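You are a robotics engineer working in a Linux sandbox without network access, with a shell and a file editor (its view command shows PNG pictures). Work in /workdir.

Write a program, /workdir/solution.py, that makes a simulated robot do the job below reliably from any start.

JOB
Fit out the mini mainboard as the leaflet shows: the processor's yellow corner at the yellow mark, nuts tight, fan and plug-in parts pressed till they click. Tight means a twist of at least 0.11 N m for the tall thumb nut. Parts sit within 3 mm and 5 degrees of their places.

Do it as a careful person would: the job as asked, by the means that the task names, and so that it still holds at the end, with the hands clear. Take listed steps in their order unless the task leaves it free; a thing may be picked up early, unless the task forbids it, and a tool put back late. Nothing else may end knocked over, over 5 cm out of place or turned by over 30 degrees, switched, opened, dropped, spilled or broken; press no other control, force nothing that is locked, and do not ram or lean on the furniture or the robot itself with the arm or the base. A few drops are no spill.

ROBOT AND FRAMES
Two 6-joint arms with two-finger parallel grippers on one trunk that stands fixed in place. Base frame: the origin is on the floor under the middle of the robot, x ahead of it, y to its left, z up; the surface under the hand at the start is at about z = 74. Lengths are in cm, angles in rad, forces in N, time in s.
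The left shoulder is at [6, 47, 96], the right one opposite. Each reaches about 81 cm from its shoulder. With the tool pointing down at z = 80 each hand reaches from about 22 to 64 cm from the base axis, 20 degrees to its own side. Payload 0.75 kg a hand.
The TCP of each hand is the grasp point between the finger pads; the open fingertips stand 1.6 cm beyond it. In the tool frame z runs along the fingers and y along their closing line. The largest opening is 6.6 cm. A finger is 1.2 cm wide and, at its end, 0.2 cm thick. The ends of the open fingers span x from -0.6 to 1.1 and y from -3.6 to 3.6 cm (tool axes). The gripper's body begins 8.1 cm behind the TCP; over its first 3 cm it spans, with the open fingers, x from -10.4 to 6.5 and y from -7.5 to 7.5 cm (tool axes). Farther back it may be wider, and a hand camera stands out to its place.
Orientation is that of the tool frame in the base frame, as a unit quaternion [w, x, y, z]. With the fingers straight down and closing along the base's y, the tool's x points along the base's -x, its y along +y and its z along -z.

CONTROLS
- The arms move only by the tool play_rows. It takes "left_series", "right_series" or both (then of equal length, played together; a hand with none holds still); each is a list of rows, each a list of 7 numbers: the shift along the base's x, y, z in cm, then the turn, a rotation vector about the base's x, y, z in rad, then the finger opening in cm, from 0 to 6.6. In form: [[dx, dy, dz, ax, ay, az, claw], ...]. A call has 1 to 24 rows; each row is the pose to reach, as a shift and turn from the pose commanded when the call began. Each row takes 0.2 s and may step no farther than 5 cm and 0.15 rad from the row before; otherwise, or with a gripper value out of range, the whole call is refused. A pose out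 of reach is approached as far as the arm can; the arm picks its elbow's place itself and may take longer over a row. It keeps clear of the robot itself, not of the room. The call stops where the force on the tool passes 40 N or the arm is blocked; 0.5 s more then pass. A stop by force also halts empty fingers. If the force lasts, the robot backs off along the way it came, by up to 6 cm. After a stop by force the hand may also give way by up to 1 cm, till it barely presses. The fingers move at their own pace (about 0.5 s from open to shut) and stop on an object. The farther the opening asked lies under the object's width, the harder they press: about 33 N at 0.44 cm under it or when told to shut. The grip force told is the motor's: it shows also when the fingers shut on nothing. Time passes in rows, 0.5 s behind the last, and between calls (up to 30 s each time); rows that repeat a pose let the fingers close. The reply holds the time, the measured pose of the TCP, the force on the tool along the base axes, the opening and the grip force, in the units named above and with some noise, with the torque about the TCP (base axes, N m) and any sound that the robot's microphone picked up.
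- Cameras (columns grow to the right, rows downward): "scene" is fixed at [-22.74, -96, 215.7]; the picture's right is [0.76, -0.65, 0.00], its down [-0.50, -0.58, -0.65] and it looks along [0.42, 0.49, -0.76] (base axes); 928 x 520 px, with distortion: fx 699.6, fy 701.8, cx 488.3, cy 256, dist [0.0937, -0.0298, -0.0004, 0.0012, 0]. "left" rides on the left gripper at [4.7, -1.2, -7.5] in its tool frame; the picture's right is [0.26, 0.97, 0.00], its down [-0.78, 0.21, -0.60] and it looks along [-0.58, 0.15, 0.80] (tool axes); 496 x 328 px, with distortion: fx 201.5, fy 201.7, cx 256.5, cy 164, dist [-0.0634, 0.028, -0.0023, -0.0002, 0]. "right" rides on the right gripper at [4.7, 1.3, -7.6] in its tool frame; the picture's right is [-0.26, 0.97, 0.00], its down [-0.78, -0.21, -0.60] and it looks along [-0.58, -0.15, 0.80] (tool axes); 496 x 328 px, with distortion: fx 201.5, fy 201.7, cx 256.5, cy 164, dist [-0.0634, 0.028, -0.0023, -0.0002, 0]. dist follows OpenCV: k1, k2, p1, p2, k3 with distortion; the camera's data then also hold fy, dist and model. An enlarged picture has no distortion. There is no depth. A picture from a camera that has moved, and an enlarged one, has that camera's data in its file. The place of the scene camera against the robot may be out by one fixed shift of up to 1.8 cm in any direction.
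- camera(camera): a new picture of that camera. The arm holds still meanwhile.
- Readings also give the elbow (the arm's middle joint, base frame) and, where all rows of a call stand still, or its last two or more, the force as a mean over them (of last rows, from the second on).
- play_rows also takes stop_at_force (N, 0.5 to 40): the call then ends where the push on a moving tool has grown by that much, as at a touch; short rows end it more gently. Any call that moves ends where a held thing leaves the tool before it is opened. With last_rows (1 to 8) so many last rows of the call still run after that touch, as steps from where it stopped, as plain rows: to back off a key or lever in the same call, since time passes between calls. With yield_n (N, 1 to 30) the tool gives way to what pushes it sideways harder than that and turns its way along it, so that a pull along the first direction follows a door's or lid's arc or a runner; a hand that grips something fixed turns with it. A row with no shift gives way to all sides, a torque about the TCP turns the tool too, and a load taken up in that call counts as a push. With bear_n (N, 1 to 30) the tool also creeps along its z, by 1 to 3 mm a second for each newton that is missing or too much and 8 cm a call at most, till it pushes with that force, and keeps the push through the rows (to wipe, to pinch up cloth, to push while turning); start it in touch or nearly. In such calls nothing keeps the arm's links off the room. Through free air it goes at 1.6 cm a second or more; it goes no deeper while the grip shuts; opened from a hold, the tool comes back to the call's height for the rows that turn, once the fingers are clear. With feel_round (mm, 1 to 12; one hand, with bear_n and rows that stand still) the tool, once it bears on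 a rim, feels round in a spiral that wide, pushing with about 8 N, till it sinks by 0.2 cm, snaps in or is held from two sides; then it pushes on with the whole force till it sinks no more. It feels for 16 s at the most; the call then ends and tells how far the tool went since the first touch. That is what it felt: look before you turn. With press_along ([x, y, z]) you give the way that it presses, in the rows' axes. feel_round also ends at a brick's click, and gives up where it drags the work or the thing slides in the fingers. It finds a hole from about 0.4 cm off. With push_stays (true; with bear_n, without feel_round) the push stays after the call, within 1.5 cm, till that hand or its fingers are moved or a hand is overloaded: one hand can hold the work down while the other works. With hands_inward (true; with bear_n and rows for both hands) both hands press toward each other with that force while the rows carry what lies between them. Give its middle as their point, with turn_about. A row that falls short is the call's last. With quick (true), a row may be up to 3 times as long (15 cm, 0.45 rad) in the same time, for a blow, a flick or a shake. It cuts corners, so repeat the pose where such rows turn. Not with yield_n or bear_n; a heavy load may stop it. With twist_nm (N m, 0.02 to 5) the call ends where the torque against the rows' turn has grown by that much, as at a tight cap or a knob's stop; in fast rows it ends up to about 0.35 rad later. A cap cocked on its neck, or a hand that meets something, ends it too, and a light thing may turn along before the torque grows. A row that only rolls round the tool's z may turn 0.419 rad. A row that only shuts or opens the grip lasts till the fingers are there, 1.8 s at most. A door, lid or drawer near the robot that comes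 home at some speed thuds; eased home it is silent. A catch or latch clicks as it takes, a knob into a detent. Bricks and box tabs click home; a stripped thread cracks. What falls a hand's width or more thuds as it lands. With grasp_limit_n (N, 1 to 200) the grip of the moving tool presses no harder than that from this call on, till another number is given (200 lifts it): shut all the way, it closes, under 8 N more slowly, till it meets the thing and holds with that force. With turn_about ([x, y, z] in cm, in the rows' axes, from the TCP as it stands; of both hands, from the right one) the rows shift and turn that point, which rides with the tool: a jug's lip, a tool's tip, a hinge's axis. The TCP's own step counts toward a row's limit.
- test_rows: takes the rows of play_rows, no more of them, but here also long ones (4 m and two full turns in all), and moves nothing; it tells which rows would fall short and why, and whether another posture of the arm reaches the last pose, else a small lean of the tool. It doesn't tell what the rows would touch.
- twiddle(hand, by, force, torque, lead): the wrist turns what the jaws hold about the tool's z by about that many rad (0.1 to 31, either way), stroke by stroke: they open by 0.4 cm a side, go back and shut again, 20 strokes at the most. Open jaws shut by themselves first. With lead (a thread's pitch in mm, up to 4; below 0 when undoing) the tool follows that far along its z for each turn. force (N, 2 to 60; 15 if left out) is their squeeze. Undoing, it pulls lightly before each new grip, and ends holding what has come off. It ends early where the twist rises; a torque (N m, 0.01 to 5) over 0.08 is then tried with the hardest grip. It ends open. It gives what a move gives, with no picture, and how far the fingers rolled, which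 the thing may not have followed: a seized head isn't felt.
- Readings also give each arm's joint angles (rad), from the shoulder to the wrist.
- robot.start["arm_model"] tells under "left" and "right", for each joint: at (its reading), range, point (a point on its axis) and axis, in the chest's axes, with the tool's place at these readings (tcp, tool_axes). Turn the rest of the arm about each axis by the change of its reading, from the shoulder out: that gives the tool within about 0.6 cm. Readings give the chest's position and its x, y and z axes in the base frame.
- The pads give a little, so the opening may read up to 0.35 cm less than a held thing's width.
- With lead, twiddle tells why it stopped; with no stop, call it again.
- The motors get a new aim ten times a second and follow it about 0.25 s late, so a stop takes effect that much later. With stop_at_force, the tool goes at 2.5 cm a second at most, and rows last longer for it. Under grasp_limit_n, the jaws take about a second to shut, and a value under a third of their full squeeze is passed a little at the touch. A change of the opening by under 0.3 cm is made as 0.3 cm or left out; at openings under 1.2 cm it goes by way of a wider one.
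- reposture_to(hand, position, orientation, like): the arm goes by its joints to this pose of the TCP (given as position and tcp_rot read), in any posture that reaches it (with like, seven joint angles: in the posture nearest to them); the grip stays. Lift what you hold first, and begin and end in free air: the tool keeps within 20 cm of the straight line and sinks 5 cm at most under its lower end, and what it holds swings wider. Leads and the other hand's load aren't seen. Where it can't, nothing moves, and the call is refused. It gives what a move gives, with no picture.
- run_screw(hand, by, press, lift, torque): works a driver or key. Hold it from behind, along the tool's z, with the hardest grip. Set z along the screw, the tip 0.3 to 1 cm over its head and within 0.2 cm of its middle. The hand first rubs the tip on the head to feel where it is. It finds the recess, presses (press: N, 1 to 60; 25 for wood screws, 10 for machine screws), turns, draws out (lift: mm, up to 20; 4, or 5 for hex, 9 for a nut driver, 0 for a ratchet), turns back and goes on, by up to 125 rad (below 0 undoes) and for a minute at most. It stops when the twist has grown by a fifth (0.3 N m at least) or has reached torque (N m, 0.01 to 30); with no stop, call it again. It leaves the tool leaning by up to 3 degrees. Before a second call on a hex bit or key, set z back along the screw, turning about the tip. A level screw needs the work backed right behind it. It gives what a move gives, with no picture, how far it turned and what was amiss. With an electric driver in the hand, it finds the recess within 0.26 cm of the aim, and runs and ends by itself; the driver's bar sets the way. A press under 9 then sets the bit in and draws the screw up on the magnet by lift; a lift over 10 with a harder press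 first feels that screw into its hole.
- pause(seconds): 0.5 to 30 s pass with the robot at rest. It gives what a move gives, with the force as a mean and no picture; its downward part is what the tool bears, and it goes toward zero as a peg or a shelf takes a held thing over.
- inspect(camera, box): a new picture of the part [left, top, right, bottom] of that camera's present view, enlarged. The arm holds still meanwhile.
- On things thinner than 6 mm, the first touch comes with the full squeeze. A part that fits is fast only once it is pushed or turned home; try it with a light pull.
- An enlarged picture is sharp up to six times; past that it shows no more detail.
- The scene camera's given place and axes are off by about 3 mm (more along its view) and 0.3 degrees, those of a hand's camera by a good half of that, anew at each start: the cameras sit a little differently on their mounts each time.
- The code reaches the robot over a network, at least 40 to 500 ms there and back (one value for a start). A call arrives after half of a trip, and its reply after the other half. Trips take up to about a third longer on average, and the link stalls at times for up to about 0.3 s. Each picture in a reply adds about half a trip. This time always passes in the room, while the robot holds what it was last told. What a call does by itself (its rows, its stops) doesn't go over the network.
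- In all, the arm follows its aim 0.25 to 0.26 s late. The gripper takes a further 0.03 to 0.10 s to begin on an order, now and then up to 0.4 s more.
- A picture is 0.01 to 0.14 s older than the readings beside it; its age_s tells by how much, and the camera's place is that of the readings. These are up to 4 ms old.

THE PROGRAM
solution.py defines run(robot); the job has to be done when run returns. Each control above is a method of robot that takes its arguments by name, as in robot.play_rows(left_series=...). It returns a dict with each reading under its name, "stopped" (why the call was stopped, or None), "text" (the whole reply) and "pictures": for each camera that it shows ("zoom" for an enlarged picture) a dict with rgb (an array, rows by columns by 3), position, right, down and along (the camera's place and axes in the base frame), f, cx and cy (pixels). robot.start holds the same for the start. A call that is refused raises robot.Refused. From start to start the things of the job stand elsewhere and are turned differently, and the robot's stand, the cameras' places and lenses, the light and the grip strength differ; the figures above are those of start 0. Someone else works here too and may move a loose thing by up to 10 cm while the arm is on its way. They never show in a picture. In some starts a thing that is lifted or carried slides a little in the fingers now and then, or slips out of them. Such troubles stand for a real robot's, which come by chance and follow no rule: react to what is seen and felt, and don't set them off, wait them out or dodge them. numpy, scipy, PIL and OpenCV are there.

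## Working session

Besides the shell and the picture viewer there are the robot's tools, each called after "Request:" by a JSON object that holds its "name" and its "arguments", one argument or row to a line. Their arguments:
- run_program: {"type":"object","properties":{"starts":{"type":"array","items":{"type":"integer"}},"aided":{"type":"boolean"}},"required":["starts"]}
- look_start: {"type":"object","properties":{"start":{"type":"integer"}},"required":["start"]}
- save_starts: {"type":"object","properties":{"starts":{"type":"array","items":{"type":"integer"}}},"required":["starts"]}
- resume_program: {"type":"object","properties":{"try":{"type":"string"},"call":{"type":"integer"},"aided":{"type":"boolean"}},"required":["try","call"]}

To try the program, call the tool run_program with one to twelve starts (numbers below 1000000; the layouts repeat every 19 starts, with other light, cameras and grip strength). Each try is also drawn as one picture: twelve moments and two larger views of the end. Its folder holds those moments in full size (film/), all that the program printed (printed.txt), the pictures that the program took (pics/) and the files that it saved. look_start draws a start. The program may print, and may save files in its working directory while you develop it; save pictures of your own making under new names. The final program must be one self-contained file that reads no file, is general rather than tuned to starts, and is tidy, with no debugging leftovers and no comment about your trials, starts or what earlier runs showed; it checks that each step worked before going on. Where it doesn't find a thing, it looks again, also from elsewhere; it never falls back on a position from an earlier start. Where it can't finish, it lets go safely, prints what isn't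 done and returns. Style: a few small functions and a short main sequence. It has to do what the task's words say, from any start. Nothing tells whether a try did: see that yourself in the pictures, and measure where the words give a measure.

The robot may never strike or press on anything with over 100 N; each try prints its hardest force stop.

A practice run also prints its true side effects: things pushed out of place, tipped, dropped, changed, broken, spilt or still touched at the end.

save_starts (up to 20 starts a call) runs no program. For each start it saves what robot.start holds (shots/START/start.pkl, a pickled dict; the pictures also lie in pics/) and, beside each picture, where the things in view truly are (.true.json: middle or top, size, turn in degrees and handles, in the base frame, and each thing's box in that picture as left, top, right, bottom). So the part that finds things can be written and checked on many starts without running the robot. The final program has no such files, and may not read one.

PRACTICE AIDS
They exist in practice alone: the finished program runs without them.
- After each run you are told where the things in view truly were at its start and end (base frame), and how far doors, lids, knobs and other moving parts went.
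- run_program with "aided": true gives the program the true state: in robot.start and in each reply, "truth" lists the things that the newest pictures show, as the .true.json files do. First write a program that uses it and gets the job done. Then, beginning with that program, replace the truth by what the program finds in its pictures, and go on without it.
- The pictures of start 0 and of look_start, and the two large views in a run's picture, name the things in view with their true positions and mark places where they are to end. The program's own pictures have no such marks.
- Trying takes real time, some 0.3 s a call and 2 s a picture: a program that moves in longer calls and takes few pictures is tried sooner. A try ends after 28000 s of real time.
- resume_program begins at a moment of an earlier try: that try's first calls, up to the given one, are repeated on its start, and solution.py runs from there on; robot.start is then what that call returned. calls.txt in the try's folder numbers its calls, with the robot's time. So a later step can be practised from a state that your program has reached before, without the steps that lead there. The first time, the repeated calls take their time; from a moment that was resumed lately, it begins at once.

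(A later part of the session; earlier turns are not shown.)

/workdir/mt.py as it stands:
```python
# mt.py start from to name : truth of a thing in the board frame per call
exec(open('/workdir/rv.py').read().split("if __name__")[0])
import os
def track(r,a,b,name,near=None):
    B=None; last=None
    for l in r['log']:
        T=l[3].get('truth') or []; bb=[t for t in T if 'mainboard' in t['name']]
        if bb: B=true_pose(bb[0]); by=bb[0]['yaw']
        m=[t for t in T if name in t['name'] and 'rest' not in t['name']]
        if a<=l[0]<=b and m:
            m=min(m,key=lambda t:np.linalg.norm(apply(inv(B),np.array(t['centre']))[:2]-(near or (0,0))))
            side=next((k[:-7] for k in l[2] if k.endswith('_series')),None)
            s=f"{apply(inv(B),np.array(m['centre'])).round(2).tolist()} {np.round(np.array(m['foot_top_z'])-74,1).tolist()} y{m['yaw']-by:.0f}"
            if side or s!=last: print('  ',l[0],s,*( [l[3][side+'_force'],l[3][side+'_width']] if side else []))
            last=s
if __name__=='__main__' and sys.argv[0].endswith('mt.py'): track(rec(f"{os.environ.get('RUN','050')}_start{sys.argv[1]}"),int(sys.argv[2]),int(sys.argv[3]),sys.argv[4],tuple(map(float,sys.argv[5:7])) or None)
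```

```bash
cd /workdir; cat src/5_find.py src/7_world.py
```

```text
CELL = .4
UP, SIDE, EDGE, DOWN = np.zeros(3), Y * np.pi / 2, X * np.pi / 2, Y * np.pi
LIES = {  # turn, height, count and fold of the turns about the vertical; easy kinds and usual ways to lie come first
    'memory': [(UP, .6, 18, 2), (SIDE, 0, 36, 1)], 'peg rack': [(UP, 0, 24, 2)], 'memory rack': [(UP, 0, 16, 2)],
    'drive': [(UP, 0, 16, 2), (DOWN, 0, 16, 2), (EDGE, 0, 32, 1)], 'radio': [(UP, 0, 12, 2), (DOWN, 0, 12, 2), (SIDE, 0, 24, 1)],
    'fan': [(UP, 0, 6, 4), (SIDE, 0, 24, 1)], 'cooler': [(UP, 0, 16, 2), (DOWN, 0, 16, 2)],
    'stand': [(UP, 0, 6, 4)], 'processor': [(UP, 0, 24, 1), (DOWN, 0, 6, 4)],
    'heat sink': [(UP, 0, 12, 2), (DOWN, 0, 12, 2), (SIDE, 0, 24, 1), (EDGE, 0, 24, 1)],
    'spacer': [(UP, 0, 1, 1), (SIDE, 0, 6, 2)], 'nut': [(SIDE, 0, 20, 1), (UP, 0, 1, 1), (DOWN, 0, 1, 1)]}
RACKS = {'memory': .6, 'processor': 1.4, 'nut': .74}  # how high parts rest on their racks
HINTS = {('memory', 'memory'): [pose(X * x) for x in (-4.2, 4.2)],  # where the second kind is likely to be, seen from the first
         ('memory', 'memory rack'): [pose((x, 0, -.6)) for x in (-2.1, 2.1)],
         ('memory rack', 'memory'): [pose((x, 0, .6)) for x in (-2.1, 2.1)],
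         ('stand', 'processor'): pose(Z * 1.4) @ turns(4), ('peg rack', 'nut'): [pose((0, y, .74)) for y in PEGS]}


class Relief:
    """The heights of a scene on a fine grid: as they are, and widened by each of the margins."""
    ORIGIN, STEP, MARGINS = np.array([-10, -90]), .2, np.array([0, .2, .6, 1.2])

    def __init__(self, scene, floor=TABLE):
        self.heights = np.full((4, 550, 900), floor, np.float32)
        for solids, T in scene:
            for solid in solids:
                self.paint(solid, T)
        for k, cells in enumerate(np.rint(self.MARGINS / self.STEP).astype(int)):
            disc = cv2.getStructuringElement(cv2.MORPH_ELLIPSE, (2 * cells + 1,) * 2)
            self.heights[k] = cv2.dilate(self.heights[0], disc) + max(0, self.MARGINS[k] - .2)

    def cells(self, points):
        cell = np.rint((points[..., :2] - self.ORIGIN) / self.STEP).astype(int)
        return np.moveaxis(np.clip(cell, 0, np.array(self.heights.shape[1:]) - 1), -1, 0)

    def paint(self, solid, T):
        rows, columns = (np.arange(c.min(), c.max() + 1) for c in self.cells(apply(T, solid.corners)))
        normals = solid.planes[:, :3] @ T[:3, :3].T
        beyond = (grid(rows, columns) * self.STEP + self.ORIGIN) @ normals[:, :2].T + solid.planes[:, 3] - normals @ T[:3, 3]
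        up = normals[:, 2] > -1e-6
        z = (.05 - beyond) / np.where(up, np.maximum(normals[:, 2], 1e-6), normals[:, 2])
        top, patch = z[..., up].min(-1), (0, *np.ix_(rows, columns))
        self.heights[patch] = np.maximum(self.heights[patch], (top - .05) * (top > z[..., ~up].max(-1)))

    def at(self, points, margin=0):
        return self.heights[(margin, *self.cells(points))]

    def depth(self, poses, points, margins):
        """For each pose, how far the deepest of the points lies within things, or within its margin about them."""
        depths = [[]]
        for first in range(0, len(poses), 500):
            placed = points @ poses[first:first + 500, :3, :3].transpose(0, 2, 1) + poses[first:first + 500, None, :3, 3]
            depths.append((self.at(placed, margins) - placed[..., 2]).max(1))
        return np.concatenate(depths)


class Backdrop:
    """Knows where a view differs from the things that have been found so far."""

    def __init__(self, view, scene):
        self.view, self.shape = view, tuple((view.size[::-1] + 2) // 3)
        self.pixels = grid(*map(np.arange, self.shape)).reshape(-1, 2)[:, ::-1] * 3.
        self.far, self.expected = np.full(len(self.pixels), np.inf), np.full((len(self.pixels), 3), np.nan)
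        self.add([*scene, *view.covers])
        colours = view.rgb[::3, ::3].reshape(-1, 3)
        bare = (self.expected == 1).all(1) & (mismatch(colours, np.ones(3)) < .8)
        if bare.sum() > 500:
            view.rgb /= np.median(colours[bare], 0)
        light = np.log(view.rgb.mean(2) + .15)
        ripple = cv2.GaussianBlur(light, (0, 0), .7) - cv2.GaussianBlur(light, (0, 0), 2)
        self.rough = cv2.GaussianBlur(ripple ** 2, (0, 0), 1.5)[::3, ::3].ravel() / .06 ** 2
        self.seen = cv2.GaussianBlur(view.rgb, (0, 0), .7)[::3, ::3].reshape(-1, 3)
        self.seen[view.glare[::3, ::3].ravel()] = np.nan

    def add(self, scene):
        for solids, T in scene:
            if len(solids) < 3 or self.view.shows(corners(solids, T)).any():
                far, colour, _ = trace(self.view, self.pixels, [(solids, T)])
                nearer = far < self.far
                self.far[nearer], self.expected[nearer] = far[nearer], colour[nearer]

    def seek(self, solids, glare=.4):
        """Rates each pixel by how much better the colours of a thing would explain it. Known outlines tell nothing."""
        palette = {shade for s in solids if s.colour
                   for shade in (s.colour, s.sides or s.colour, tuple(np.minimum(np.add(s.colour, glare), 1.5)))}
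        striking = self.rough + (np.maximum(self.seen.mean(1) - 1.2, 0) / .25) ** 2
        odd = np.minimum(mismatch(self.seen, self.expected) + striking * (self.expected == 1).all(1), 1)
        some = odd > .15
        miss = np.min([mismatch(self.seen[some], np.array(colour)) for colour in palette], 0)
        self.gain = np.where(np.isnan(odd), np.nan, -.3)
        self.gain[some] = odd[some] - np.minimum(1.5 * miss, 1.1) - .25
        steps = cv2.morphologyEx(np.nan_to_num(self.expected, nan=1).reshape(*self.shape, 3), cv2.MORPH_GRADIENT, np.ones((3, 3)))
        self.gain[(steps.max(2).ravel() > .3) & (self.gain > 0)] = 0


def vote(backdrops, points):
    """The mean rating of the points over all views that show them; sharp views count most."""
    total, count = np.zeros(points.shape[:-1]), np.full(points.shape[:-1], 8.)
    for b in backdrops:
        shown = b.view.shows(points)
        column, row = np.rint(b.view.project(points[shown]) / 3).astype(int).T
        cell, distance = row * b.shape[1] + column, np.linalg.norm(points[shown] - b.view.T[:3, 3], axis=1)
        weight = (np.isfinite(b.gain[cell]) & (distance < b.far[cell] + 1)) * (b.view.f / distance) ** 3
        total[shown] += np.nan_to_num(b.gain[cell]) * weight
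        count[shown] += weight
    return total / count


def resting(solids, turn=(0, 0, 0), height=0):
    """The pose of a thing that is turned like this and has its middle over the origin."""
    T = pose(turn=turn)
    return shifted(T, [*-middle(solids, T)[:2], height - corners(solids, T)[:, 2].min()])


def guesses(backdrops, solids, rests, seed):
    """Slides a thing's silhouette about the seed in each of the given poses. Gives the likeliest ones."""
    view = max((b.view for b in backdrops), key=lambda v: v.sharpness(seed[None])[0])
    size = np.ptp(corners(solids), axis=0).max()
    steps = np.linspace(-1, 1, 11) * (.8 + .2 * size)
    shifts = grid(steps, steps, [0]).reshape(-1, 1, 3)
    disc = CHANCE.uniform(-.75, .75, (1200, 2)) * size * view.f / np.linalg.norm(seed - view.T[:3, 3])
    found = []
    for rest in rests:
        T = shifted(rest, seed * (1, 1, 0) + Z * TABLE)
        pixels = view.project(middle(solids, T)) + disc
        far, colour, _ = trace(view, pixels, [(solids, T)])
        hit = np.flatnonzero(np.isfinite(colour[:, 0]))
        if len(hit):
            points = view.T[:3, 3] + view.rays(pixels[hit[:70]]) * far[hit[:70], None]
            worth = vote(backdrops, points + shifts).mean(1) * len(hit)
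            found.append((worth.max(), shifted(T, shifts[worth.argmax(), 0])))
    return [T for worth, T in sorted(found, key=lambda f: -f[0]) if worth > 0][:3]


def doubt_of(kind, T, shift, height):
    """How far a thing that rests at about this pose may be off it. Nuts and fallen parts lie at a slant, and memory leans."""
    solids, slant = SHAPES[kind], {'nut': .2, 'memory': .04}.get(kind, .01)
    if np.abs(T[2, :3]).max() < .995:
        slant = max(slant, .1)
    return spread_about(T, pose(middle(solids, T)), (shift, shift, height + slant), (slant, slant, .1))


def bedded(kind, T):
    """The pose near T in which a thing rests flat on the bench, or on its rack. One that lies higher up keeps its height."""
    solids, axis = SHAPES[kind], T[:3, 2]
    flat = unit(axis * ((0, 0, 1) if abs(axis[2]) > .7 else (1, 1, 0)))
    T = pose(middle(solids, T), np.cross(axis, flat)) @ shifted(T, -middle(solids, T))
    height = corners(solids, T)[:, 2].min() - TABLE
    floor = min(0, RACKS.get(kind, 0), key=lambda floor: abs(floor - height))
    return shifted(T, Z * (floor - height) * (height < floor + .5))


def by_fins(kind, T, share, views, scene):
    """A finned part also fits one fin aside of its place. Gives the best of the neighbouring fits."""
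    starts = [T @ pose(way * FINS[kind]) for way in (-1, 1) if kind in FINS]
    return best([(T, share), *(fit(SHAPES[kind], start, np.repeat([.07, .015], 3), views, scene, 3) for start in starts)])


def fit_loose(kind, T, shift, views, scene):
    """Fits a loose thing freely and as resting flat. The latter is preferred, since one camera tells little of depth."""
    T, share = by_fins(kind, *fit(SHAPES[kind], T, doubt_of(kind, T, shift, .25), views, scene, 4), views, scene)
    flat = bedded(kind, T)
    doubt = spread_about(flat, pose(middle(SHAPES[kind], flat)), (.2, .2, .06), (.01, .01, .03))
    flat, flat_share = fit(SHAPES[kind], flat, doubt, views, scene, 4)
    return (flat, flat_share) if flat_share > share - .07 else (T, share)


def refined(views, kind, T, scene):
    """Fits a thing in the views from the place that shows most of it, and if that fails, from the next best."""
    points, places, tries = corners(SHAPES[kind], T), {}, [(T, 0)]
    points = points[np.r_[points.argmin(0), points.argmax(0)]]
    for view in views:
        if view.shows(points).any():
            places.setdefault(view.place, []).append(view)
    for together in sorted(places.values(), key=lambda some: -np.max([v.sharpness(points) for v in some], 0).sum())[:2]:
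        if tries[-1][1] < .7:
            tries.append(fit(SHAPES[kind], T, doubt_of(kind, T, .4, .1), together, scene, 5))
    return best(tries)


def vicinity(point):
    return grid(*[np.arange(-12, 12, CELL)] * 2, [0])[:, :, 0] + (*point[:2], TABLE)


def find(backdrops, kind, area, scene, hints=(), fallen=True):
    """Looks for one more thing of a kind, first at the hinted poses. Gives its pose and how sure that is."""
    lies = LIES[kind] if fallen or kind == 'nut' else LIES[kind][:1]
    solids, views, relief = SHAPES[kind], [b.view for b in backdrops], Relief(scene)
    size = np.sort(np.ptp(corners(solids), axis=0))
    for b in backdrops:
        b.seek(solids)
    points = area + Z * middle(solids, resting(solids, *lies[0][:2]))[2]
    points[..., 2] += np.minimum(relief.at(area) - TABLE, 1.4) * (size[2] < 6)
    heat = cv2.GaussianBlur(np.maximum(vote(backdrops, points), 0), (0, 0), size[1] * .3 / CELL)
    tries = [(None, 0)]

    def consider(T, handicap=0.):
        T, share = refined(views, kind, T, scene)
        buried = relief.at(middle(solids, T), 1) > middle(solids, T)[2]
        tries.append((T, share - handicap - .7 * buried))

    for T in hints:
        consider(T)
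    for _ in range(16):
        seed = points.reshape(-1, 3)[heat.argmax()]
        if heat.max() < .03 or best(tries)[1] > .75:
            break
        heat[np.linalg.norm(points - seed, axis=-1) < .6 * size[2] + .5] = 0
        near = [b for b in backdrops if b.view.shows(around(seed, size[2] * .3)).any()]
        support = np.median(relief.at(around(seed, 1), 1)) - TABLE
        for number, (turn, height, count, fold) in enumerate(lies):
            for floor in {height, max(height, support * (.3 < support < 7))} if best(tries)[1] < .75 else ():
                for T in guesses(near, solids, turns(count, fold) @ resting(solids, turn, floor), seed):
                    consider(T, .15 * (number > 0))
    for T, _ in sorted(tries[1:], key=lambda attempt: -attempt[1])[:3] if best(tries)[1] < .6 and len(lies) > 1 else ():
        for turn in around(0, .25):
            consider(pose(middle(solids, T) + Z * size[1] / 8, turn) @ shifted(T, -middle(solids, T)), .15)
    return best(tries)


def find_table(views):
    """The pose of the middle of the bench's front edge: the one that has grey within its edges and none outside."""
    origin, step = np.array([10, -80]), .25
    area = grid(np.arange(origin[0], 90, step), np.arange(origin[1], 80, step), [TABLE])[:, :, 0]
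    total, count = 0, 1e-6
    for view in views:
        pixels = view.project(area)
        shown = view.inside(pixels, 2) & (pixels[..., 1] < .4 * view.size[1])
        total, count = total + shown * np.exp(-2 * mismatch(view.colours(pixels), np.ones(3))), count + shown
    grey = np.where(count > .5, total / count, .5)
    edge = np.array([(0, y, 1, 0) for y in np.linspace(-47, 47, 30)]
                    + [(x, side * TABLE_HALF, 0, -side) for x in np.linspace(2, 20, 10) for side in (-1, 1)])
    places, tries = grid(np.arange(15, 45, step), np.arange(-22, 22, step)).reshape(-1, 1, 2), []
    for yaw in np.linspace(-.05, .05, 11):
        worth = 0
        for inward in (-2, -.5, .5, 2):
            probes = places + (edge[:, :2] + inward * edge[:, 2:]) @ spin(Z, yaw)[:2, :2].T
            worth += np.sign(inward) * grey[tuple(np.rint((probes - origin) / step).astype(int).T)].mean(0)
        tries.append((pose((*places[worth.argmax(), 0], TABLE), Z * yaw), worth.max()))
    return best(tries)[0]
TILES = [((0, 0), 1), ((0, 0), .4), ((.3, 0), .4), ((.6, 0), .4)]


class Thing:
    """A part or a rack. `T` is its pose on the bench, or in the tool while it is held, or on the board once it is there."""

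    def __init__(self, kind, T):
        self.kind, self.solids, self.T = kind, SHAPES[kind], T
        self.width, self.hold, self.origin, self.fast = 0, None, None, False


class World:
    """What is known about the bench."""

    def __init__(self, robot):
        self.hands = [Hand(robot, side) for side in SHOULDERS]
        self.board = self.watched = self.table = pose()  # `watched` is the board as the idle hand sees it
        self.fixed, self.loose, self.mounted, self.due, self.failed_grasps = [], [], [], [], []
        self.board_lost, self.thing_lost, self.last_seen, self.setbacks = False, True, {}, 0

    def lose(self, thing, place):
        self.thing_lost, self.last_seen[thing.kind] = True, place

    def other(self, hand):
        return self.hands[hand is self.hands[0]]

    def on_board(self, T):
        return np.abs(apply(inv(self.board), T[:3, 3])[:2]).max() < 9

    def parts(self, board, but=None):
        return [(thing.solids, board @ thing.T) for thing in self.mounted if thing is not but]

    def scene(self, but=None):
        return [*self.fixed, (BOARD, self.board), *self.parts(self.board, but),
                *((thing.solids, thing.T) for thing in self.loose if thing is not but)]


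def register(world, seer, views, board, shift=0., slide=0.):
    """The board's pose as views from one place show it, if the camera may be off by `shift` and the board by `slide`."""
    doubt = np.hstack([spread_about(board, seer.pose, shift, shift / 25), slide * np.diag([1, 1, 0, 0, 0, .08])[:, [0, 1, 5]]])
    return fit(BOARD, board, doubt[:, doubt.any(0)], views, [(BENCH[0], board), *world.parts(board)], 4 + (shift > .3))


def overlook(world, hand, aside):
    """Views of one hand's half of the bench. Those that show the board are set right by it."""
    views = []
    hand.grip(1.2)
    for number in range(len(OUTLOOKS)):
        travel(world, hand, outlook(hand, number, aside))
        new = [hand.snap(*tile) for tile in TILES]
        board, share = register(world, hand, new, levelled(world.board, TABLE), .4, .2)
        for view in new if share > .6 else ():
            right = levelled(world.board, TABLE) @ inv(board)
            view.T, view.covers = right @ view.T, [(solids, right @ T) for solids, T in view.covers]
        views += new
    travel(world, hand, hand.home)
    return views


def furnish(world, views):
    """Finds the bench's edges and the leaflet on its stand."""
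    world.table = find_table(views[::len(TILES)])
    leaflet = world.table @ pose(X * 30.2)
    for doubt, some in (((1.5, 2.5, 0, 0, 0, .03), views[::len(TILES)]), ((.5, .5, 0, 0, 0, .01), views)):
        leaflet, _ = fit(SHAPES['leaflet'], leaflet, np.array(doubt), some, [BENCH], 5)
    world.fixed = [([box(TABLE_DEPTH / 2, 0, TABLE_DEPTH / 2 - 1.2, TABLE_HALF - 1.2, -2, -.3, (1, 1, 1))], world.table),
                   ([box(TABLE_DEPTH + 3, 0, 3, 90, 0, 80)], world.table), (hidden(SHAPES['leaflet'], .4), leaflet)]


def take_stock(world, views):
    """Finds the racks and all parts that aren't mounted yet; first those that still lie where they were, then the rest."""
    before, world.loose = world.loose, []
    backdrops = [Backdrop(view, world.scene()) for view in views]
    area = apply(world.table, grid(np.arange(0, TABLE_DEPTH, CELL), np.arange(-TABLE_HALF, TABLE_HALF, CELL), [0])[:, :, 0])
    kinds = [step.kind for step in world.due if step not in world.mounted] + ['memory rack', 'peg rack', 'stand']

    def note(kind, T):
        world.loose.append(Thing(kind, T))
        for backdrop in backdrops:
            backdrop.add([(SHAPES[kind], T)])

    for thing in before:
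        T, share = refined(views, thing.kind, thing.T, world.scene())
        if share > .7 and thing.kind in kinds:
            kinds.remove(thing.kind)
            note(thing.kind, T)
    for kind in sorted(kinds, key=list(LIES).index):
        hints = [thing.T for thing in before if thing.kind == kind]
        hints += [thing.T @ hint for thing in world.loose + before for hint in HINTS.get((thing.kind, kind), ())]
        T, share = find(backdrops, kind, area, world.scene(), hints, kind in world.last_seen)
        if share < .7 and kind in world.last_seen:
            T, share = best([(T, share), find(backdrops, kind, vicinity(world.last_seen[kind]), world.scene())])
        if share > .38 and (share > .6 or not world.on_board(T)):
            note(kind, T)


def survey(world):
    aside = CHANCE.uniform(-2, 2, 3) * bool(world.fixed)
    views = [view for hand in world.hands for view in overlook(world, hand, aside)]
    if not world.fixed:
        furnish(world, views)
    take_stock(world, views)
    world.thing_lost = False
```

```bash
cd /workdir; cat src/9_moves.py src/9c_main.py
```

```text
def between(hand, A, B, step):
    """Joint angles, one set a row, that lead from one tool pose to another."""
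    start, end = hand.joints(A), hand.joints(B)
    rows = max(np.linalg.norm(A[:3, 3] - B[:3, 3]) / step, np.abs(end - start).max() / .135, angle(A, B) / .135)
    return list(np.linspace(start, end, int(rows) + 2)[1:])


def travel(world, hand, T):
    """Moves to a pose: straight up, across where the gripper and its load clear everything, and straight down."""
    points, relief, start = gripper_points(hand.opening)[0], Relief(world.scene()), hand.true(hand.wanted)
    if hand.held:
        points = np.vstack([points, apply(hand.held.T, cloud(hand.held.solids))])
    ways = []
    for extra, vias in (0, []), (3, []), (7, []), (3, [hand.home]), (10, [hand.home]):
        up, down = (shifted(end, Z * (np.clip(relief.depth(end[None], points, 3)[0] + 1.2, 0, 12) + extra)) for end in (start, T))
        across = [q for A, B in zip([up, *vias], [*vias, down]) for q in between(hand, A, B, 3.5)]
        ways.append((max(relief.depth(hand.true(np.array(across)), points, 3).max(), -.5), up, across, down))
    _, up, across, down = min(ways, key=lambda way: way[0])
    hand.trim = np.zeros(6)
    hand.play([*between(hand, start, up, 1.8), hand.joints(up), *across, hand.joints(down), *between(hand, down, T, 1.5)])


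def park(world, hand):
    if np.linalg.norm(hand.pose[:3, 3] - hand.home[:3, 3]) > 3:
        travel(world, hand, hand.home)


def sight(world, seer, hand, points):
    """A view of the points from either hand, that knows what the working hand and its load hide."""
    view = seer.look(points)
    if seer is not hand:
        view.covers += [(finger_shape(hand.width, .1, None), hand.pose), (GRIPPER, hand.pose)]
    if hand.held:
        view.covers += [(hidden(hand.held.solids, .15), hand.pose @ hand.held.T)]
    return view


def watch(world, hand, board, shift):
    """Finds the board in a view from the idle hand. Gives the view."""
    watcher = world.other(hand)
    view = sight(world, watcher, hand, corners(BOARD[:1], board))
    world.watched, share = register(world, watcher, [view], board, shift, .3)
    if share < .48:
        world.board_lost = True
        raise Setback("the board isn't where it was")
    return view


def follow_board(world, hand):
    """Follows the board, which slides when it is worked on, with the idle hand's camera. Gives the view."""
    before = world.watched
    view = watch(world, hand, before, 0)
    world.board = world.board @ inv(before) @ world.watched
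    return view


def approach(world, hand, T):
    """Brings one hand to a pose over the board and the other to where it can watch, and finds the board with both."""
    watcher = world.other(hand)
    if np.linalg.norm(hand.pose[:3, 3] - T[:3, 3]) > 12:
        park(world, watcher)
    travel(world, hand, T)
    post = aimed(watcher, T[:3, 3] * (1, 1, 0) + Z * (TABLE + 2), 0, .6, 38)
    if np.linalg.norm(watcher.pose[:3, 3] - post[:3, 3]) > 3:
        travel(world, watcher, post)
    watch(world, hand, levelled(world.board, TABLE), .4)
    board, share = register(world, hand, [sight(world, hand, hand, corners(BOARD[:1], world.watched))], world.watched, .25)
    world.board = board if share > .5 else world.watched


def yellowness(views, T):
    """How yellow the views are where the processor's yellow corner would be."""
    spot = apply(T, np.array([[-1., -1, .58], [-1.2, -.7, .58], [-.7, -1.2, .58]]))
    seen = [view.colours(view.project(spot)[None])[0][view.sharpness(spot) > 0] for view in views]
    red, green, blue = np.log(np.vstack(seen + [np.ones((1, 3))]) + .05).mean(0)
    return (red + green) / 2 - blue


def quartered(kind, T, views, scene):
    """Fits a loose part in close views, and settles the quarter turns that its outline leaves open."""
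    count = {'processor': 4, 'heat sink': 2, 'cooler': 2}.get(kind, 1)
    tries = [fit_loose(kind, T @ turn, .2, views, scene) for turn in turns(4)[:count]]
    return max(tries, key=lambda t: t[1] + 3 * (kind == 'processor' and yellowness(views, t[0])))


def identify(world, thing, T, views):
    """Fits a loose part. A blank underside fits an upright part too, so it has to fit much better to be believed."""
    found, centre = quartered(thing.kind, T, views, world.scene(thing)), middle(thing.solids)
    if T[2, 2] > -.7 or thing.kind == 'nut':
        return found
    righted = quartered(thing.kind, T @ pose(centre, DOWN) @ pose(-centre), views, world.scene(thing))
    return righted if righted[1] > .57 * found[1] else found


def review(world, hand, thing):
    """Looks at a loose part and its neighbours from close by, and corrects their poses. Gives the closest view."""
    centre = middle(thing.solids, thing.T)
    views = [hand.look(around(centre, 11))]
    board, share = register(world, hand, views, levelled(world.board, TABLE), .4, .2)
    world.board = board if share > .6 else world.board
    for other in world.loose:
        if other is not thing and np.linalg.norm(corners(other.solids, other.T) - centre, axis=1).min() < 8:
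            T, share = fit_loose(other.kind, other.T, .3, views, world.scene(other))
            other.T = T if share > .6 else other.T
    T, share = fit_about(thing.solids, thing.T, doubt_of(thing.kind, thing.T, .5, .4), views, world.scene(thing), around(0, 1))
    tries = [(None, 0)]
    for searched in (False, True):
        if share > .45:
            views[1:] = [hand.look(corners(hidden(thing.solids, .6), T))]
            T, share = identify(world, thing, T, views)
            tries.append(((T, views[1]), share))
        if searched or share > .75:
            break
        T, share = find([Backdrop(view, world.scene(thing)) for view in views], thing.kind, vicinity(centre), world.scene(thing))
    if best(tries)[1] < .5:
        world.lose(thing, centre)
        raise Setback(f"the {thing.kind} isn't where it was seen")
    thing.T, view = best(tries)[0]
    return view


def hover(world, step):
    """Brings a hand over the handiest part for a step, and plans the grasp on what it sees from there."""
    route, things = Route(world, step), [thing for thing in world.loose if thing.kind == step.kind]
    if not things:
        world.lose(step, world.last_seen.get(step.kind, world.board[:3, 3]))
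        raise Setback(f'no {step.kind} was found')
    thing = min(things, key=lambda thing: route.take(thing)[0] - 5 * world.on_board(thing.T))
    looked = None
    for inertia in 1, 1, 2, 5, 12, 30:
        cost, hand, tool, thing.hold = route.take(thing, inertia)
        T = thing.T @ tool
        if np.isinf(cost):
            break
        if looked is hand and angle(T, hand.pose) < .3 and np.linalg.norm(T[:3, 3] - hand.pose[:3, 3]) < 9:
            return hand, thing, tool, view
        park(world, world.other(hand))
        travel(world, hand, shifted(T, 3.5 * Z - 3.5 * T[:3, 2]))
        hand.grip(thing.hold.width + 3)
        looked, view = hand, review(world, hand, thing)
    raise Setback(f'no way was found to take the {step.kind}')


def straddle(hand, T, depth):
    """Lowers the open fingers to pose T, `depth` below a part's top. The first bit tells gently whether they land on it."""
    if depth > .7:
        hand.go(shifted(T, Z * (depth - .55)), .5)
    if (hand.pose - T)[2, 3] > depth - .2 > .5 or np.abs(hand.settle(T, .09)).max() > .4:
        raise Setback("the fingers didn't get down")


def clamped(thing):
    """The held part's pose in the tool, corrected so that the gripped faces lie flat against the fingers."""
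    normals = (thing.T @ turns(PARTS[thing.kind].fold) @ thing.hold.frame)[:, :3, 1]
    normal = max([*normals, *-normals], key=lambda normal: normal[1])
    T = pose(Z * TIP, np.cross(normal, Y)) @ shifted(thing.T, -Z * TIP)
    return shifted(T, -Y * middle(thing.solids, T)[1])


def fetch(world, step):
    """Takes a part for a step, and lifts it."""
    hand, thing, tool, view = hover(world, step)
    width, relief = thing.hold.width, Relief(world.scene(thing))
    opening = min(width + PLAY + np.array([0, .4, .8]), key=lambda wide: crowding(relief, (thing.T @ tool)[None], wide) - wide / 20)
    hand.grip(opening)
    depth = corners(thing.solids, thing.T)[:, 2].max() - apply(thing.T @ tool @ FINGERS, Z * TIP)[2]
    hand.go(shifted(thing.T @ tool, Z * max(depth + 1.1, 4)))
    hand.settle(shifted(thing.T @ tool, Z * (depth + 1.1)), .2)
    views = [view, hand.look(corners(hidden(thing.solids, .4), thing.T))]
    T, _ = fit_loose(thing.kind, thing.T, .15, views, world.scene(thing))
    doubt = spread_about(T, pose(middle(thing.solids, T)), (.06, .06, .03), .004)
    T, share = fit(thing.solids, T, doubt, views[1:], world.scene(thing))
    if share < .3:
        raise Setback(f'the {thing.kind} has moved')
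    thing.T = thing.origin = T
    world.failed_grasps.append(T @ tool)
    for higher in (0, .15):
        hand.grip(opening)
        straddle(hand, shifted(T @ tool, Z * higher), 0 if higher else depth)
        hand.grip(0)
        if hand.width < width + .1:
            break
    if not -.38 - .3 * thing.hold.rough < hand.width - width < .1:
        raise Setback(f"the {thing.kind} wasn't gripped as planned")
    world.failed_grasps.clear()
    world.loose.remove(thing)
    hand.held, thing.T, thing.width = thing, inv(hand.pose) @ T, hand.width
    thing.T = clamped(thing)
    hand.go(shifted(hand.pose, Z * 4), .8)
    return hand


def fit_held(world, hand, views, carried=False):
    """Corrects the pose of the held part, which may tilt between the fingers, or slide far on its way. Tells if it was seen."""
    thing, along = hand.held, unit(np.cross(hand.pose[:3, 1], Z))
    T = hand.pose @ (thing.T if hand.opening else clamped(thing))
    reach = min(np.ptp(corners(thing.solids, T) @ along) / 2, 3.6)
    slides = [-.6 * Z, *(way * by * along for by in np.arange(.6, reach + .1, .6) for way in (-1, 1))]
    roll = .03 if hand.opening else .004 if thing.kind == 'memory' else .014
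    doubt = spread_about(T, hand.pose @ pose(Z * 1.2), (.22, .05, .22), (roll, .07, roll))
    scene = [(BENCH[0], world.board), *world.scene()]
    T, share = by_fins(thing.kind, *fit_about(thing.solids, T, doubt, views, scene, slides * carried), views, scene)
    if share > .33:
        thing.T = inv(hand.pose) @ T
    return share > .33


def let_go(hand, force=2):
    """Opens the fingers with no side load on them and draws them up. Gives the part, with its pose on the bench."""
    hand.push(-force * Z)
    thing, hand.held = hand.held, None
    thing.T = hand.pose @ thing.T
    hand.grip(thing.width + PLAY)
    hand.go(shifted(hand.pose, Z * 4), .8)
    return thing


def lay_down(world, hand, place):
    """Sets the held part down on a free spot of the bench."""
    park(world, world.other(hand))
    travel(world, hand, shifted(place @ inv(hand.held.T), Z * 2))
    if not hand.held.hold.rough:
        fit_held(world, hand, [hand.look(corners(hidden(hand.held.solids, .5), hand.pose @ hand.held.T))], True)
    T = place @ inv(hand.held.T)
    if np.abs(hand.settle(shifted(T, Z * 1), .15)).max() > .5:
        raise Setback(f"the {hand.held.kind} didn't get down to the bench")
    hand.go(shifted(T, Z * -.45), .2)
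    world.loose.append(let_go(hand))


def hand_over(world, giver, route):
    """Passes the held part to the other hand, which takes it by its upper side."""
    taker, thing = world.other(giver), giver.held
    T, tool, hold = route.meeting(giver)
    park(world, taker)
    travel(world, giver, T)
    taker.grip(hold.width + 2 * PLAY)
    T = giver.pose @ tool
    travel(world, taker, T @ pose(-Z * 7))
    taker.settle(T @ pose(-Z * 2), .15)
    taker.go(T, .5)
    taker.grip(0)
    if max(hold.width - .8, .4) < taker.width < hold.width + .5:
        thing.T, thing.hold, thing.width = inv(taker.pose) @ giver.pose @ thing.T, hold, taker.width
        giver.held, taker.held, thing.T = None, thing, clamped(thing)
    empty = taker if giver.held else giver
    empty.grip(empty.width + 2 * PLAY)
    empty.go(empty.pose @ pose(-Z * 7), 1)
    park(world, empty)
def steps(board):
    """The leaflet's steps: each part with its seat on the board. The studs farthest from the robot come first."""
    studs = sorted(STUDS, key=lambda stud: -apply(board, np.r_[stud, 0])[0])
    seats = [('processor', SOCKET, 1.5), ('heat sink', (2.6, -6.2), 1.5), ('drive', (-3.6, -6.2), 1.5),
             ('radio', (-7.2, 1.2), 1.6), *(('spacer', stud, 1.36) for stud in studs), ('cooler', SOCKET, 2.1),
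             *(('nut', stud, 2.72) for stud in studs), ('fan', SOCKET, 4.89), *(('memory', (x, .8), 1.5) for x in SLOTS)]
    return [Thing(kind, pose((*at, height))) for kind, at, height in seats]


def fit_part(world, step):
    """Brings a part to its seat, by way of stops on the bench if need be, and makes it fast."""
    for _ in range(6):
        if step in world.mounted:
            break
        hand = next((hand for hand in world.hands if hand.held), None)
        if world.thing_lost and not hand:
            survey(world)
        stale = bool(hand) and world.setbacks > 0
        hand = hand or fetch(world, step)
        route = Route(world, step)
        at_seat, place = route.put(hand, stale)
        if at_seat:
            seat = step.T @ min(turns(PARTS[step.kind].fold), key=lambda twin: angle(world.board @ step.T @ twin, place))
            (plug if step.kind == 'memory' else insert)(world, hand, step, seat)
        elif place is None:
            hand_over(world, hand, route)
        else:
            lay_down(world, hand, place)
    if step not in world.mounted:
        raise Setback(f"the {step.kind} didn't get to its seat")
    if step.kind == 'nut':
        tighten(world, step)
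    elif PARTS[step.kind].clicks:
        click_in(world, step)


def withdraw(world):
    """Frees the fingers of all but a part that they carry. That is lifted, and an empty hand goes home."""
    for hand in world.hands:
        hand.push(0 * Z)
        if hand.held and abs(hand.width - hand.held.width) > .3:
            world.lose(hand.held, hand.pose[:3, 3])
            hand.held = None
        if not hand.held:
            hand.grip(hand.width + PLAY)
    for hand in world.hands:
        if hand.held and not world.board_lost:
            hand.go(shifted(hand.pose, Z * 3), .8)
            hand.swing(shifted(hand.pose, Z * 2))
        else:
            park(world, hand)
            hand.swing(hand.home)


def persist(world, task, *arguments):
    """Tries a task again from a clean state after each setback, refused call or unsolvable fit. Tells whether it got done."""
    for world.setbacks in range(8):
        try:
            if world.setbacks:
                withdraw(world)
            world.thing_lost |= world.setbacks % 3 == 2
            if world.board_lost:
                relocate(world)
            task(world, *arguments)
            return True
        except (Setback, world.hands[0].robot.Refused, ValueError) as setback:
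            print('Trying again, because', setback)
    return False


def relocate(world):
    """Finds the board anew with a free hand."""
    hand = next(hand for hand in world.hands if not hand.held)
    parts = [Solid(apply(T, s.corners), s.colour, s.sides) for solids, T in world.parts(np.eye(4)) for s in solids]
    world.board, world.board_lost = locate_board(hand, parts), False
    hand.swing(hand.home)


def prepare(world):
    world.board = calibrate(world.hands)
    world.due = steps(world.board)


def finish(world):
    """Puts down whatever is still held, and takes the hands away."""
    for hand in world.hands:
        if hand.held:
            lay_down(world, hand, hand.held.origin)
        park(world, hand)


def run(robot):
    world = World(robot)
    if not persist(world, prepare):
        return print("Nothing is done: the board wasn't found.")
    while world.due and persist(world, fit_part, world.due[0]):
        world.due.pop(0)
    persist(world, finish)
    print('Not done: ' + ', '.join(step.kind for step in world.due) if world.due else 'The board is fitted out.')
```

```bash
cd /workdir; cat rv.py | head -50; cat lg.sh; cat src/3_shapes.py; cat e45.py
```

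```text
exec(open('/workdir/core.py').read()); exec(open('/workdir/devkit.py').read())
import glob, json, sys
def rundir(tag): return glob.glob(f'/workdir/runs/*{tag}')[-1] if '/' not in tag else tag
def rec(tag):
    d = rundir(tag); r = undump(d + '/rec.pkl'); r['dir'] = d; return r
def revive(r, m):
    if 'files' not in r:
        files = sorted(glob.glob(r['dir'] + '/pics/*_zoom.png'), key=lambda f: int(f.split('/')[-1].split('_')[0]))
        calls = [l[0] for l in r['log'] if l[1] == 'inspect']; r['files'] = dict(zip(calls[::-1], files[::-1]))
    f = r['files'][m['number']]
    rgb = cv2.imread(f)[..., ::-1]
    v = View(dict(rgb=rgb, f=m['f'], cx=m['centre'][0] + .5, cy=m['centre'][1] + .5), m['T'], rgb.mean((0, 1)) / m['mean'])
    v.covers, v.number, v.shape = m['covers'], m['number'], m['shape']; return v
def show(r, ks, name='tmp/a.png', s=1.5, n=2, T=None):
    ims = []
    for k in ks:
        f = r['fits'][k]
        for m in f['views']:
            v = revive(r, m); im = draw(v, f['solids'] or v.shape, f['T'] if T is None else T, f['scene'], s)
            cv2.putText(im, f"#{k} {f['who'][0]} {f['kind']} {m['number']} {f['share']:.2f}", (5, 18), 0, .6, (255, 255, 0), 2); ims.append(im)
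    save(ims, name, min(n, len(ims)))
exec('def free_mask' + open('/workdir/sv.py').read().split('def free_mask')[1])
def survey_views(r): return [revive(r, m) for m in [f for f in r['fits'] if f['who'][0] == 'furnish'][1]['views']]
if __name__ == '__main__' and len(sys.argv) > 2 and sys.argv[0].endswith('rv.py'):
    show(rec(sys.argv[1]), map(int, sys.argv[2:]))
#!/bin/bash
# lg.sh TAG FROM TO : compact log
f=$(ls -d /workdir/runs/*$1 | tail -1)/log.txt
awk -v a=$2 -v b=$3 '{n=substr($1,2)+0; if(n>=a && n<=b) print}' $f | grep -v -E "${4:-register|identify|travel| = review| = hover|yellowness}" | sed -E 's/ [0-9]+s\]/]/; s/, / /g; s/-0\.0([] ])/0\1/g; s/ +/ /g' | cut -c1-170
TABLE = 74.0
GREEN, WHITE, DARK, BLACK = (.41, .6, .47), (1.42, 1.39, 1.37), (.44, .45, .46), (.2, .2, .2)
YELLOW, METAL, DULL = (1.5, 1.35, .6), (1.15, 1.13, 1.1), (.62, .62, .62)
WOOD, DARK_WOOD = ((1.2, .93, .63), (.62, .47, .33)), ((.92, .72, .5), (.6, .43, .27))
GOLD, BRIGHT_GOLD = ((1.21, 1.02, .52), (.5, .35, .1)), ((1.42, 1.22, .68), (.5, .36, .12))
PURPLE, BLUE = ((.66, .5, .9), (.38, .29, .52)), ((.38, .55, .96), (.15, .27, .55))
CORNERS = [(-1, -1), (-1, 1), (1, 1), (1, -1)]
SOCKET = np.array([-2.2, 1.2])
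STUDS = [SOCKET + 3.75 * np.array(corner) for corner in CORNERS]
SLOTS, PEGS = (5., 7.3), (-7.2, -2.4, 2.4, 7.2)


def mark(x, y, leg, z):
    return prism([(x, y), (x + leg, y), (x, y + leg)], z, z + .005, YELLOW)


def board_shape():
    z, mirror, plastic = 1.36, (.22, .37, .29), (.33, .33, .34)
    shape = [box(0, 0, 9.29, 9.29, 0, .57, DARK, (.28, .28, .28), cut=.3), box(0, 0, 8.48, 8.48, 1.15, z, GREEN, cut=.1),
             mark(-5.3, -1.15, .92, z), box(5.9, -7.75, 1.5, .45, z, 2.43, WHITE, DULL),
             box(*SOCKET, 1.92, 1.92, z, 1.5, WHITE), box(*SOCKET, 1.745, 1.745, z, 1.505, (1.05, .88, .42)),
             *rim(*SOCKET, 1.92, 1.92, .2, z, 1.69, WHITE, (.75, .75, .75)),
             box(2.6, -6.2, 1.54, 1.54, z, 1.745, WHITE, DULL), box(-7.2, 1.2, 1.04, 1.64, z, 1.85, plastic, BLACK),
             box(-3.6, -6.2, 4.23, 1.33, z, 1.75, plastic, BLACK)]
    for x in SLOTS:
        shape += [box(x, .8, .34, 6.7, z, 2.01, (.3, .3, .3), (.13, .13, .13))]
        shape += [box(x, .8 + end, .335, .245, z, 2.24, WHITE, DULL) for end in (-6.945, 6.945)]
    for x, half, top in (-6.6, .79, 2.72), (-4.5, .74, 2.82), (-2.4, .79, 2.02), (-.21, .73, 2.82), (1.99, .58, 2.32):
        shape += [box(x, 7.65, half, .84, z, top, METAL, mirror)]
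    shape += [drum(-4.39 + .8 * k, 5.79, .27, z, 2.16, METAL, mirror, n=10) for k in range(6)]
    shape += [drum(8 * i, 8 * j, .24, z, 1.54, METAL, n=10) for i, j in CORNERS]
    return shape + [drum(*stud, .2, z, 3.88, METAL, DULL, n=10) for stud in STUDS]


def cooler_shape():
    shape = [box(0, 0, 2.7, 2.58, .46, .8, DULL, DULL), box(0, 0, 1.5, 1.5, 0, .46)]
    shape += [box(x, 0, .07, 2.58, .8, 2.79, METAL, (.55, .55, .55)) for x in np.linspace(-2.63, 2.63, 14)]
    for i, j in CORNERS:
        x, y = (i + j) / 2, (i - j) / 2
        shape += [box(2.65 * x, 2.65 * y, .09 + 1.3 * abs(y), .09 + 1.3 * abs(x), 2.4, 3.02, METAL, DULL),
                  drum(3.75 * i, 3.75 * j, .69, .46, .62, METAL, DULL),
                  drum(3.75 * i, 3.75 * j, .25, .62, .625, (.4, .4, .4), n=12),
                  prism([(i * (a + s), j * (a - s)) for a in (2, 3.45) for s in (-.34, .34)], .46, .619, METAL, DULL)]
    return shape


def finger_shape(width, grow=0, colour=(.18, .18, .18)):
    """Both fingers in the tool frame; `grow` thickens them."""
    rings = [[(i * (half + grow), y + width / 2, z + grow) for i in (-1, 1) for y in (inner - grow, outer + grow)]
             for z, half, inner, outer in FINGER_LEVELS]
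    return [Solid(apply(FINGERS, np.vstack(part) * (1, side, 1)), shade, shade)
            for part, shade in ((rings[:2], colour), (rings[1:], None)) for side in (-1, 1)]


def hidden(solids, grow):
    """The same solids, a little larger, to stand for a thing whose pose isn't sure."""
    return [Solid(s.corners + grow * np.sign(s.corners - s.middle)) for s in solids]


FINGERS, TIP = pose((.27, 0, .2), Y * .063), 1.44
FINGER_LEVELS = np.array([(TIP, .5, 0, .18), (-3.7, 1.9, .48, 2.45), (-4.5, 2.7, .72, 2.64), (-5.25, 2.75, .72, 2.64),
                          (-7.4, 1.8, .95, 2.6)])  # height, half width, inner face, outer face
GRIPPER = [box(5.25, 0, 1.3, 3, -9.2, -6.8), box(0, 0, 2.6, 7.5, -10.5, -8.1), box(-4, 0, 6.5, 5, -14, -10.5),
           box(0, 0, 3.5, 4, -24, -10.5)]
PLATFORM_EDGE, PLATFORM_TOP = 19.5, 84.5  # of the robot's own body, with the distance that the arms keep from it
BENCH = ([box(0, 0, 300, 300, -2, -.5, (1, 1, 1))], pose(Z * TABLE))
TABLE_DEPTH, TABLE_HALF = 49.2, 49.2
BOARD = board_shape()
FINS = {'heat sink': X * .31, 'drive': Y * .347, 'cooler': X * .405}
SHAPES = {
    'processor': [box(0, 0, 1.88, 1.88, 0, .135, (.38, .63, .46)),
                  box(0, 0, 1.58, 1.58, .135, .58, (1.3, 1.28, 1.25), (.45, .6, .5), cut=.11), mark(-1.425, -1.425, 1.275, .58),
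                  box(0, 0, 1.87, 1.87, -.005, 0, (.44, .84, .58))],
    'heat sink': [Solid([(i * half, j * half, z) for half, z in ((1.2, 0), (1.3, .1), (1.3, .495)) for i, j in CORNERS], *BRIGHT_GOLD),
                  box(0, 0, 1.24, 1.3, .495, .5, (.7, .5, .15), GOLD[1])]
    + [box(x, 0, .06, 1.3, .495, 1.69, *GOLD if abs(x) < 1 else BRIGHT_GOLD) for x in np.linspace(-1.24, 1.24, 9)],
    'drive': [box(0, 0, 3.99, 1.09, 0, .35, (.18, .28, .23)), box(0, 0, 3.76, 1.1, .35, .695, BLUE[0], (.2, .3, .55)),
              box(0, 0, 3.76, 1.04, .695, .7, (.1, .2, .48), (.2, .3, .55))]
    + [box(0, y, 3.76, .06, .695, 1.2, *BLUE) for y in np.linspace(-1.04, 1.04, 7)],
    'radio': [box(0, 0, .8, 1.4, 0, .62, *PURPLE), box(0, 0, .67, 1.085, .62, 1.21, *PURPLE),
              box(0, 0, .495, .795, 1.25, 1.255, (1.28,) * 3)],
    'spacer': [drum(0, 0, .615, 0, 1.2, (1.42, .87, .48), (.8, .45, .25)),
               drum(0, 0, .24, -.005, 1.205, (.48, .2, .08), (.48, .2, .08), n=12)],
    'cooler': cooler_shape(),
    'nut': [drum(0, 0, .54, 0, 2.1, (.27, .27, .29), BLACK), drum(0, 0, .985, 2.1, 3.3, (.33, .34, .38), BLACK, taper=.045)],
    'fan': [box(0, 0, 2.5, 2.5, 0, 1.2, (.38, .38, .39), (.25, .25, .26), cut=.25), drum(0, 0, 2.3, 1.2, 1.205),
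            drum(0, 0, .85, 1.2, 1.21, (1.25, 1.25, 1.25))]
    + [drum(2.065 * i, 2.065 * j, .155, 1.2, 1.205, (.09, .09, .09), n=10) for i, j in CORNERS],
    'memory': [Solid([(i * x, j * y, z) for x, y, z in ((.34, 6.35, .68), (.34, 6.35, 3.1), (.2, 6.15, 3.3)) for i, j in CORNERS],
                     (1., .3, .35), (.52, .14, .15)), box(0, 0, .07, 6.65, 0, .68, (1., .8, .4), (.4, .34, .12))],
    'board': BOARD,
    'leaflet': [Solid([(x, y, z) for y in (-20.9, 20.9) for x, z in ((0, 0), (15.2, 26.4), (18.6, 0))], WHITE, WHITE)],
    'memory rack': [box(0, 0, 3.24, 5.7, 0, .55, *DARK_WOOD)]
    + [box(2.1 * i, 4.45 * j, .6, .9, .55, 1.2, *DARK_WOOD) for i, j in CORNERS],
    'peg rack': [box(0, 0, 1.42, 8.83, 0, .74, *WOOD)] + [drum(0, y, .18, .74, 1.85, *WOOD, n=8) for y in PEGS],
    'stand': [box(0, 0, 2.5, 2.5, 0, .5, *WOOD), box(0, 0, 1.6, 1.6, .5, 1.39)],
}
OVER_BOARD = False; MINUTES = 24; ATTEMPTS = 4
BOARDS = np.array([[45.4,-2.4],[42.7,7.2],[52.6,6],[37.5,-.7],[40.8,2.9],[48.6,-1.4],[42.4,6],[34.7,5.3],[46,1],[47.7,3.3],[35.3,-11.1],[43.3,-4.1],[44.7,-11.4],[40.8,6.1],[43,.4],[53.4,.7],[42.2,-7],[42,7.2],[47,-3.1]])
KINDS = {k: ('processor','processor','drive','processor','heat sink','processor','drive','processor','radio','processor','drive','heat sink')[k % 12] for k in range(19)}
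class Done(Exception): pass
_insert = insert
def insert(world, hand, step, seat):
    if step.kind in ('fan', 'cooler', 'nut'): raise Done()
    return _insert(world, hand, step, seat)
def upset(world, step):
    part = PARTS[step.kind]
    if world.thing_lost: survey(world)
    if True: PARTS[step.kind] = part._replace(holds=[h._replace(leans=[-.8, .8]) for h in part.holds if not h.rough])
    _onward = Route.__init__
    def init(s, *a): _onward(s, *a); s.after_grasp = np.zeros_like(s.after_grasp)
    Route.__init__ = init
    try: hand = next((h for h in world.hands if h.held), None) or fetch(world, step)
    finally: PARTS[step.kind] = part; Route.__init__ = _onward
    relief = Relief(world.scene()); rng = np.random.default_rng(1)
    rng = np.random.default_rng(world.layout); spot = apply(world.board, np.array([*rng.uniform(-5, 3, 2), 8.5]))
    T = np.array([pose(spot, R) for R in Rotation.random(6000, rng).as_matrix()])
    cost = strain(hand, T) + crowding(relief, T, 3) + (T @ hand.held.T)[:, 2, 2] * 3 + 9 * (tilt(T) > 1.4)
    if step.kind == 'memory': cost = strain(hand, T) + crowding(relief, T, 3) + abs(abs((T @ hand.held.T)[:, 2, 0]) - .7) * 5 + abs((T @ hand.held.T)[:, 2, 1]) * 5
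    if OVER_BOARD and world.layout not in (4, 10, 11, 8):
        rng = np.random.default_rng(world.layout)
        T = np.array([shifted(upright(apply(world.board, [*rng.uniform(-6, 6, 2), 10]), rng.uniform(-3, 3), rng.uniform(-.4, .4)), 0 * Z) for _ in range(40)])
        cost = strain(hand, T).round(0)
    park(world, world.other(hand)); travel(world, hand, T[cost.argmin()])
    log('DROP', (hand.pose @ hand.held.T)[2].round(2))
    world.lose(hand.held, hand.pose[:3, 3]); hand.held = None; hand.grip(6.6); hand.go(shifted(hand.pose, Z * 6)); park(world, hand); world.thing_lost = True
def run(robot):
    D.robot = robot = Proxy(robot); robot.hook = _call_hook
    try:
        if RESUME:
            robot.n = int(_re.search(r'ck(\d+)', RESUME)[1]); world = undump(RESUME, robot); step = world.due[0]
        else:
            world = World(robot); persist(world, prepare)
            world.layout = layout = np.linalg.norm(BOARDS - truth_of(robot, 'board')[0]['centre'][:2], axis=1).argmin()
            step = next(s for s in world.due if s.kind == KINDS[layout]); world.due.remove(step); world.due.insert(0, step)
            _persist(world, upset, step)
            if step.kind == 'memory':
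                _take = Route.take
                Route.take = lambda s, thing, *a: (lambda c, *rest: (c + 20 * (thing.T[2, 2] > .99), *rest))(*_take(s, thing, *a))
        print(step.kind, persist(world, fit_part, step), step in world.mounted); persist(world, finish)
    except Done: print(step.kind, 'ready')
    except Exception:
        log(_tb.format_exc()[-1500:]); print(_tb.format_exc()[-200:])
    finally:
        log('END cpu', round(_time.process_time())); print('setbacks', getattr(D, 'again', []), 'calls', robot.n, 'min', round((_time.time() - D.t0) / 60)); dump(dict(fits=D.fits, plays=D.plays, log=robot.log, world=D.world), 'rec.pkl')
```

```bash
cd /workdir; for s in 2 25 29 30; do echo == $s; grep -v '^ ' runs/070_start$s/printed.txt | cut -c1-170 | tail -25; done
```

```text
== 2
drive True False
setbacks ['no drive was found', 'no drive was found', 'no drive was found', 'no drive was found'] calls 370 min 23
== 25
drive True False
setbacks ['no drive was found', "the drive isn't where it was seen", "the drive isn't where it was seen", "the drive isn't where it was seen"] calls 391 min 22
== 29
ne 2107, in _call_hook
TimeoutError: dev budget

setbacks ["the drive isn't where it was seen", "the drive isn't where it was seen", "the drive isn't where it was seen", "the drive isn't where it was seen", "the drive i
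== 30
heat sink True False
setbacks ['no heat sink was found', 'no heat sink was found', 'no heat sink was found', 'no heat sink was found'] calls 371 min 20
```

```bash
cd /workdir; cat tr.py; cat t97.py; for s in 2 25 29 30; do echo == $s; ./lg.sh 070_start$s 150 400 | grep -E "DROP|find|again|Setback" | head -24; done
```

```text
# tr.py RUN_start name x y [from to]: truth history (base frame) of the thing that starts nearest to x y
import sys
A=sys.argv[1:]; sys.argv=['x']
exec(open('/workdir/mt.py').read().split("if __name__=='__main__' and")[0])
r=rec(A[0]); p=np.array([float(A[2]),float(A[3])]); last=None; a,b=(int(A[4]),int(A[5])) if len(A)>4 else (0,1e9); n=0
for l in r['log']:
    m=[t for t in l[3].get('truth') or [] if A[1] in t['name'] and 'rest' not in t['name']]
    if not m: continue
    m=min(m,key=lambda t:np.linalg.norm(np.array(t['centre'][:2])-p))
    if np.linalg.norm(np.array(m['centre'][:2])-p)>float(os.environ.get('JUMP',60)): continue
    p=np.array(m['centre'][:2]); s=np.r_[m['centre'],m['tilt']/15]
    if a<=l[0]<=b and (last is None or np.abs(s-last).max()>float(os.environ.get('D',.25))):
        side=next((k[:-7] for k in l[2] if k.endswith('_series')),None)
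        print(l[0],m['centre'],m['foot_top_z'],'y',m['yaw'],'t',m['tilt'],*([side[0],l[3][side+'_position'],l[3][side+'_width']] if side else [])); last=s; n+=1
        if n>int(os.environ.get('N',25)): break
exec(open('/workdir/fk.py').read().split("if __name__")[0])
from multiprocessing import Pool
_find=find
def one(a):
    tag,call,left,board,kind,seen=a
    global find
    w,r=begin(tag); notes=[]
    for t in w.loose+w.due: t.solids=SHAPES[t.kind]
    def find(b,k,*a):
        T,s=_find(b,k,*a)
        if k==kind: notes.append(f'{say(T,k) if s else None} {s:.2f}')
        return T,s
    if call>61:
        w.mounted=w.due[:-left] if left<16 else []; w.due=w.due[-left:]; w.loose=[t for t in w.loose if t.kind not in PARTS or t.kind!=kind and t.kind in [s.kind for s in w.due]]; w.board=pose((*board[:2],74),Z*np.radians(board[2]))
        w.last_seen[kind]=np.array([*seen,75])
    else: w.loose=[]
    v=views_at(w,r,call); t0=time.time(); take_stock(w,v)
    print(tag,call,f'{time.time()-t0:.0f}s',notes,flush=True)
J=[('068_start141',61,4,0,'nut',0),('068_start141',1439,4,(45.2,.8,-88),'nut',(62.6,24)),('068_start144',1408,1,(42.9,-3.3,-84),'memory',(42,-3)),('068_start136',61,0,0,'memory',0)]
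P=[('068_start137',c,16,(40.5,2.8,-92),'processor',(38,7)) for c in (134,194,254,318)]
Pool(2).map(one,J[1:3],1)
== 2
[184] !! hover Setback no drive was found
[244] !! hover Setback no drive was found
[304] !! hover Setback no drive was found
[364] !! hover Setback no drive was found
== 25
[187] !! hover Setback no drive was found
[251] !! review Setback the drive isn't where it was seen
[317] !! review Setback the drive isn't where it was seen
[383] !! review Setback the drive isn't where it was seen
== 29
[181] !! review Setback the drive isn't where it was seen
[246] !! review Setback the drive isn't where it was seen
[311] !! review Setback the drive isn't where it was seen
[376] !! review Setback the drive isn't where it was seen
== 30
[185] !! hover Setback no heat sink was found
[245] !! hover Setback no heat sink was found
[305] !! hover Setback no heat sink was found
[365] !! hover Setback no heat sink was found
```

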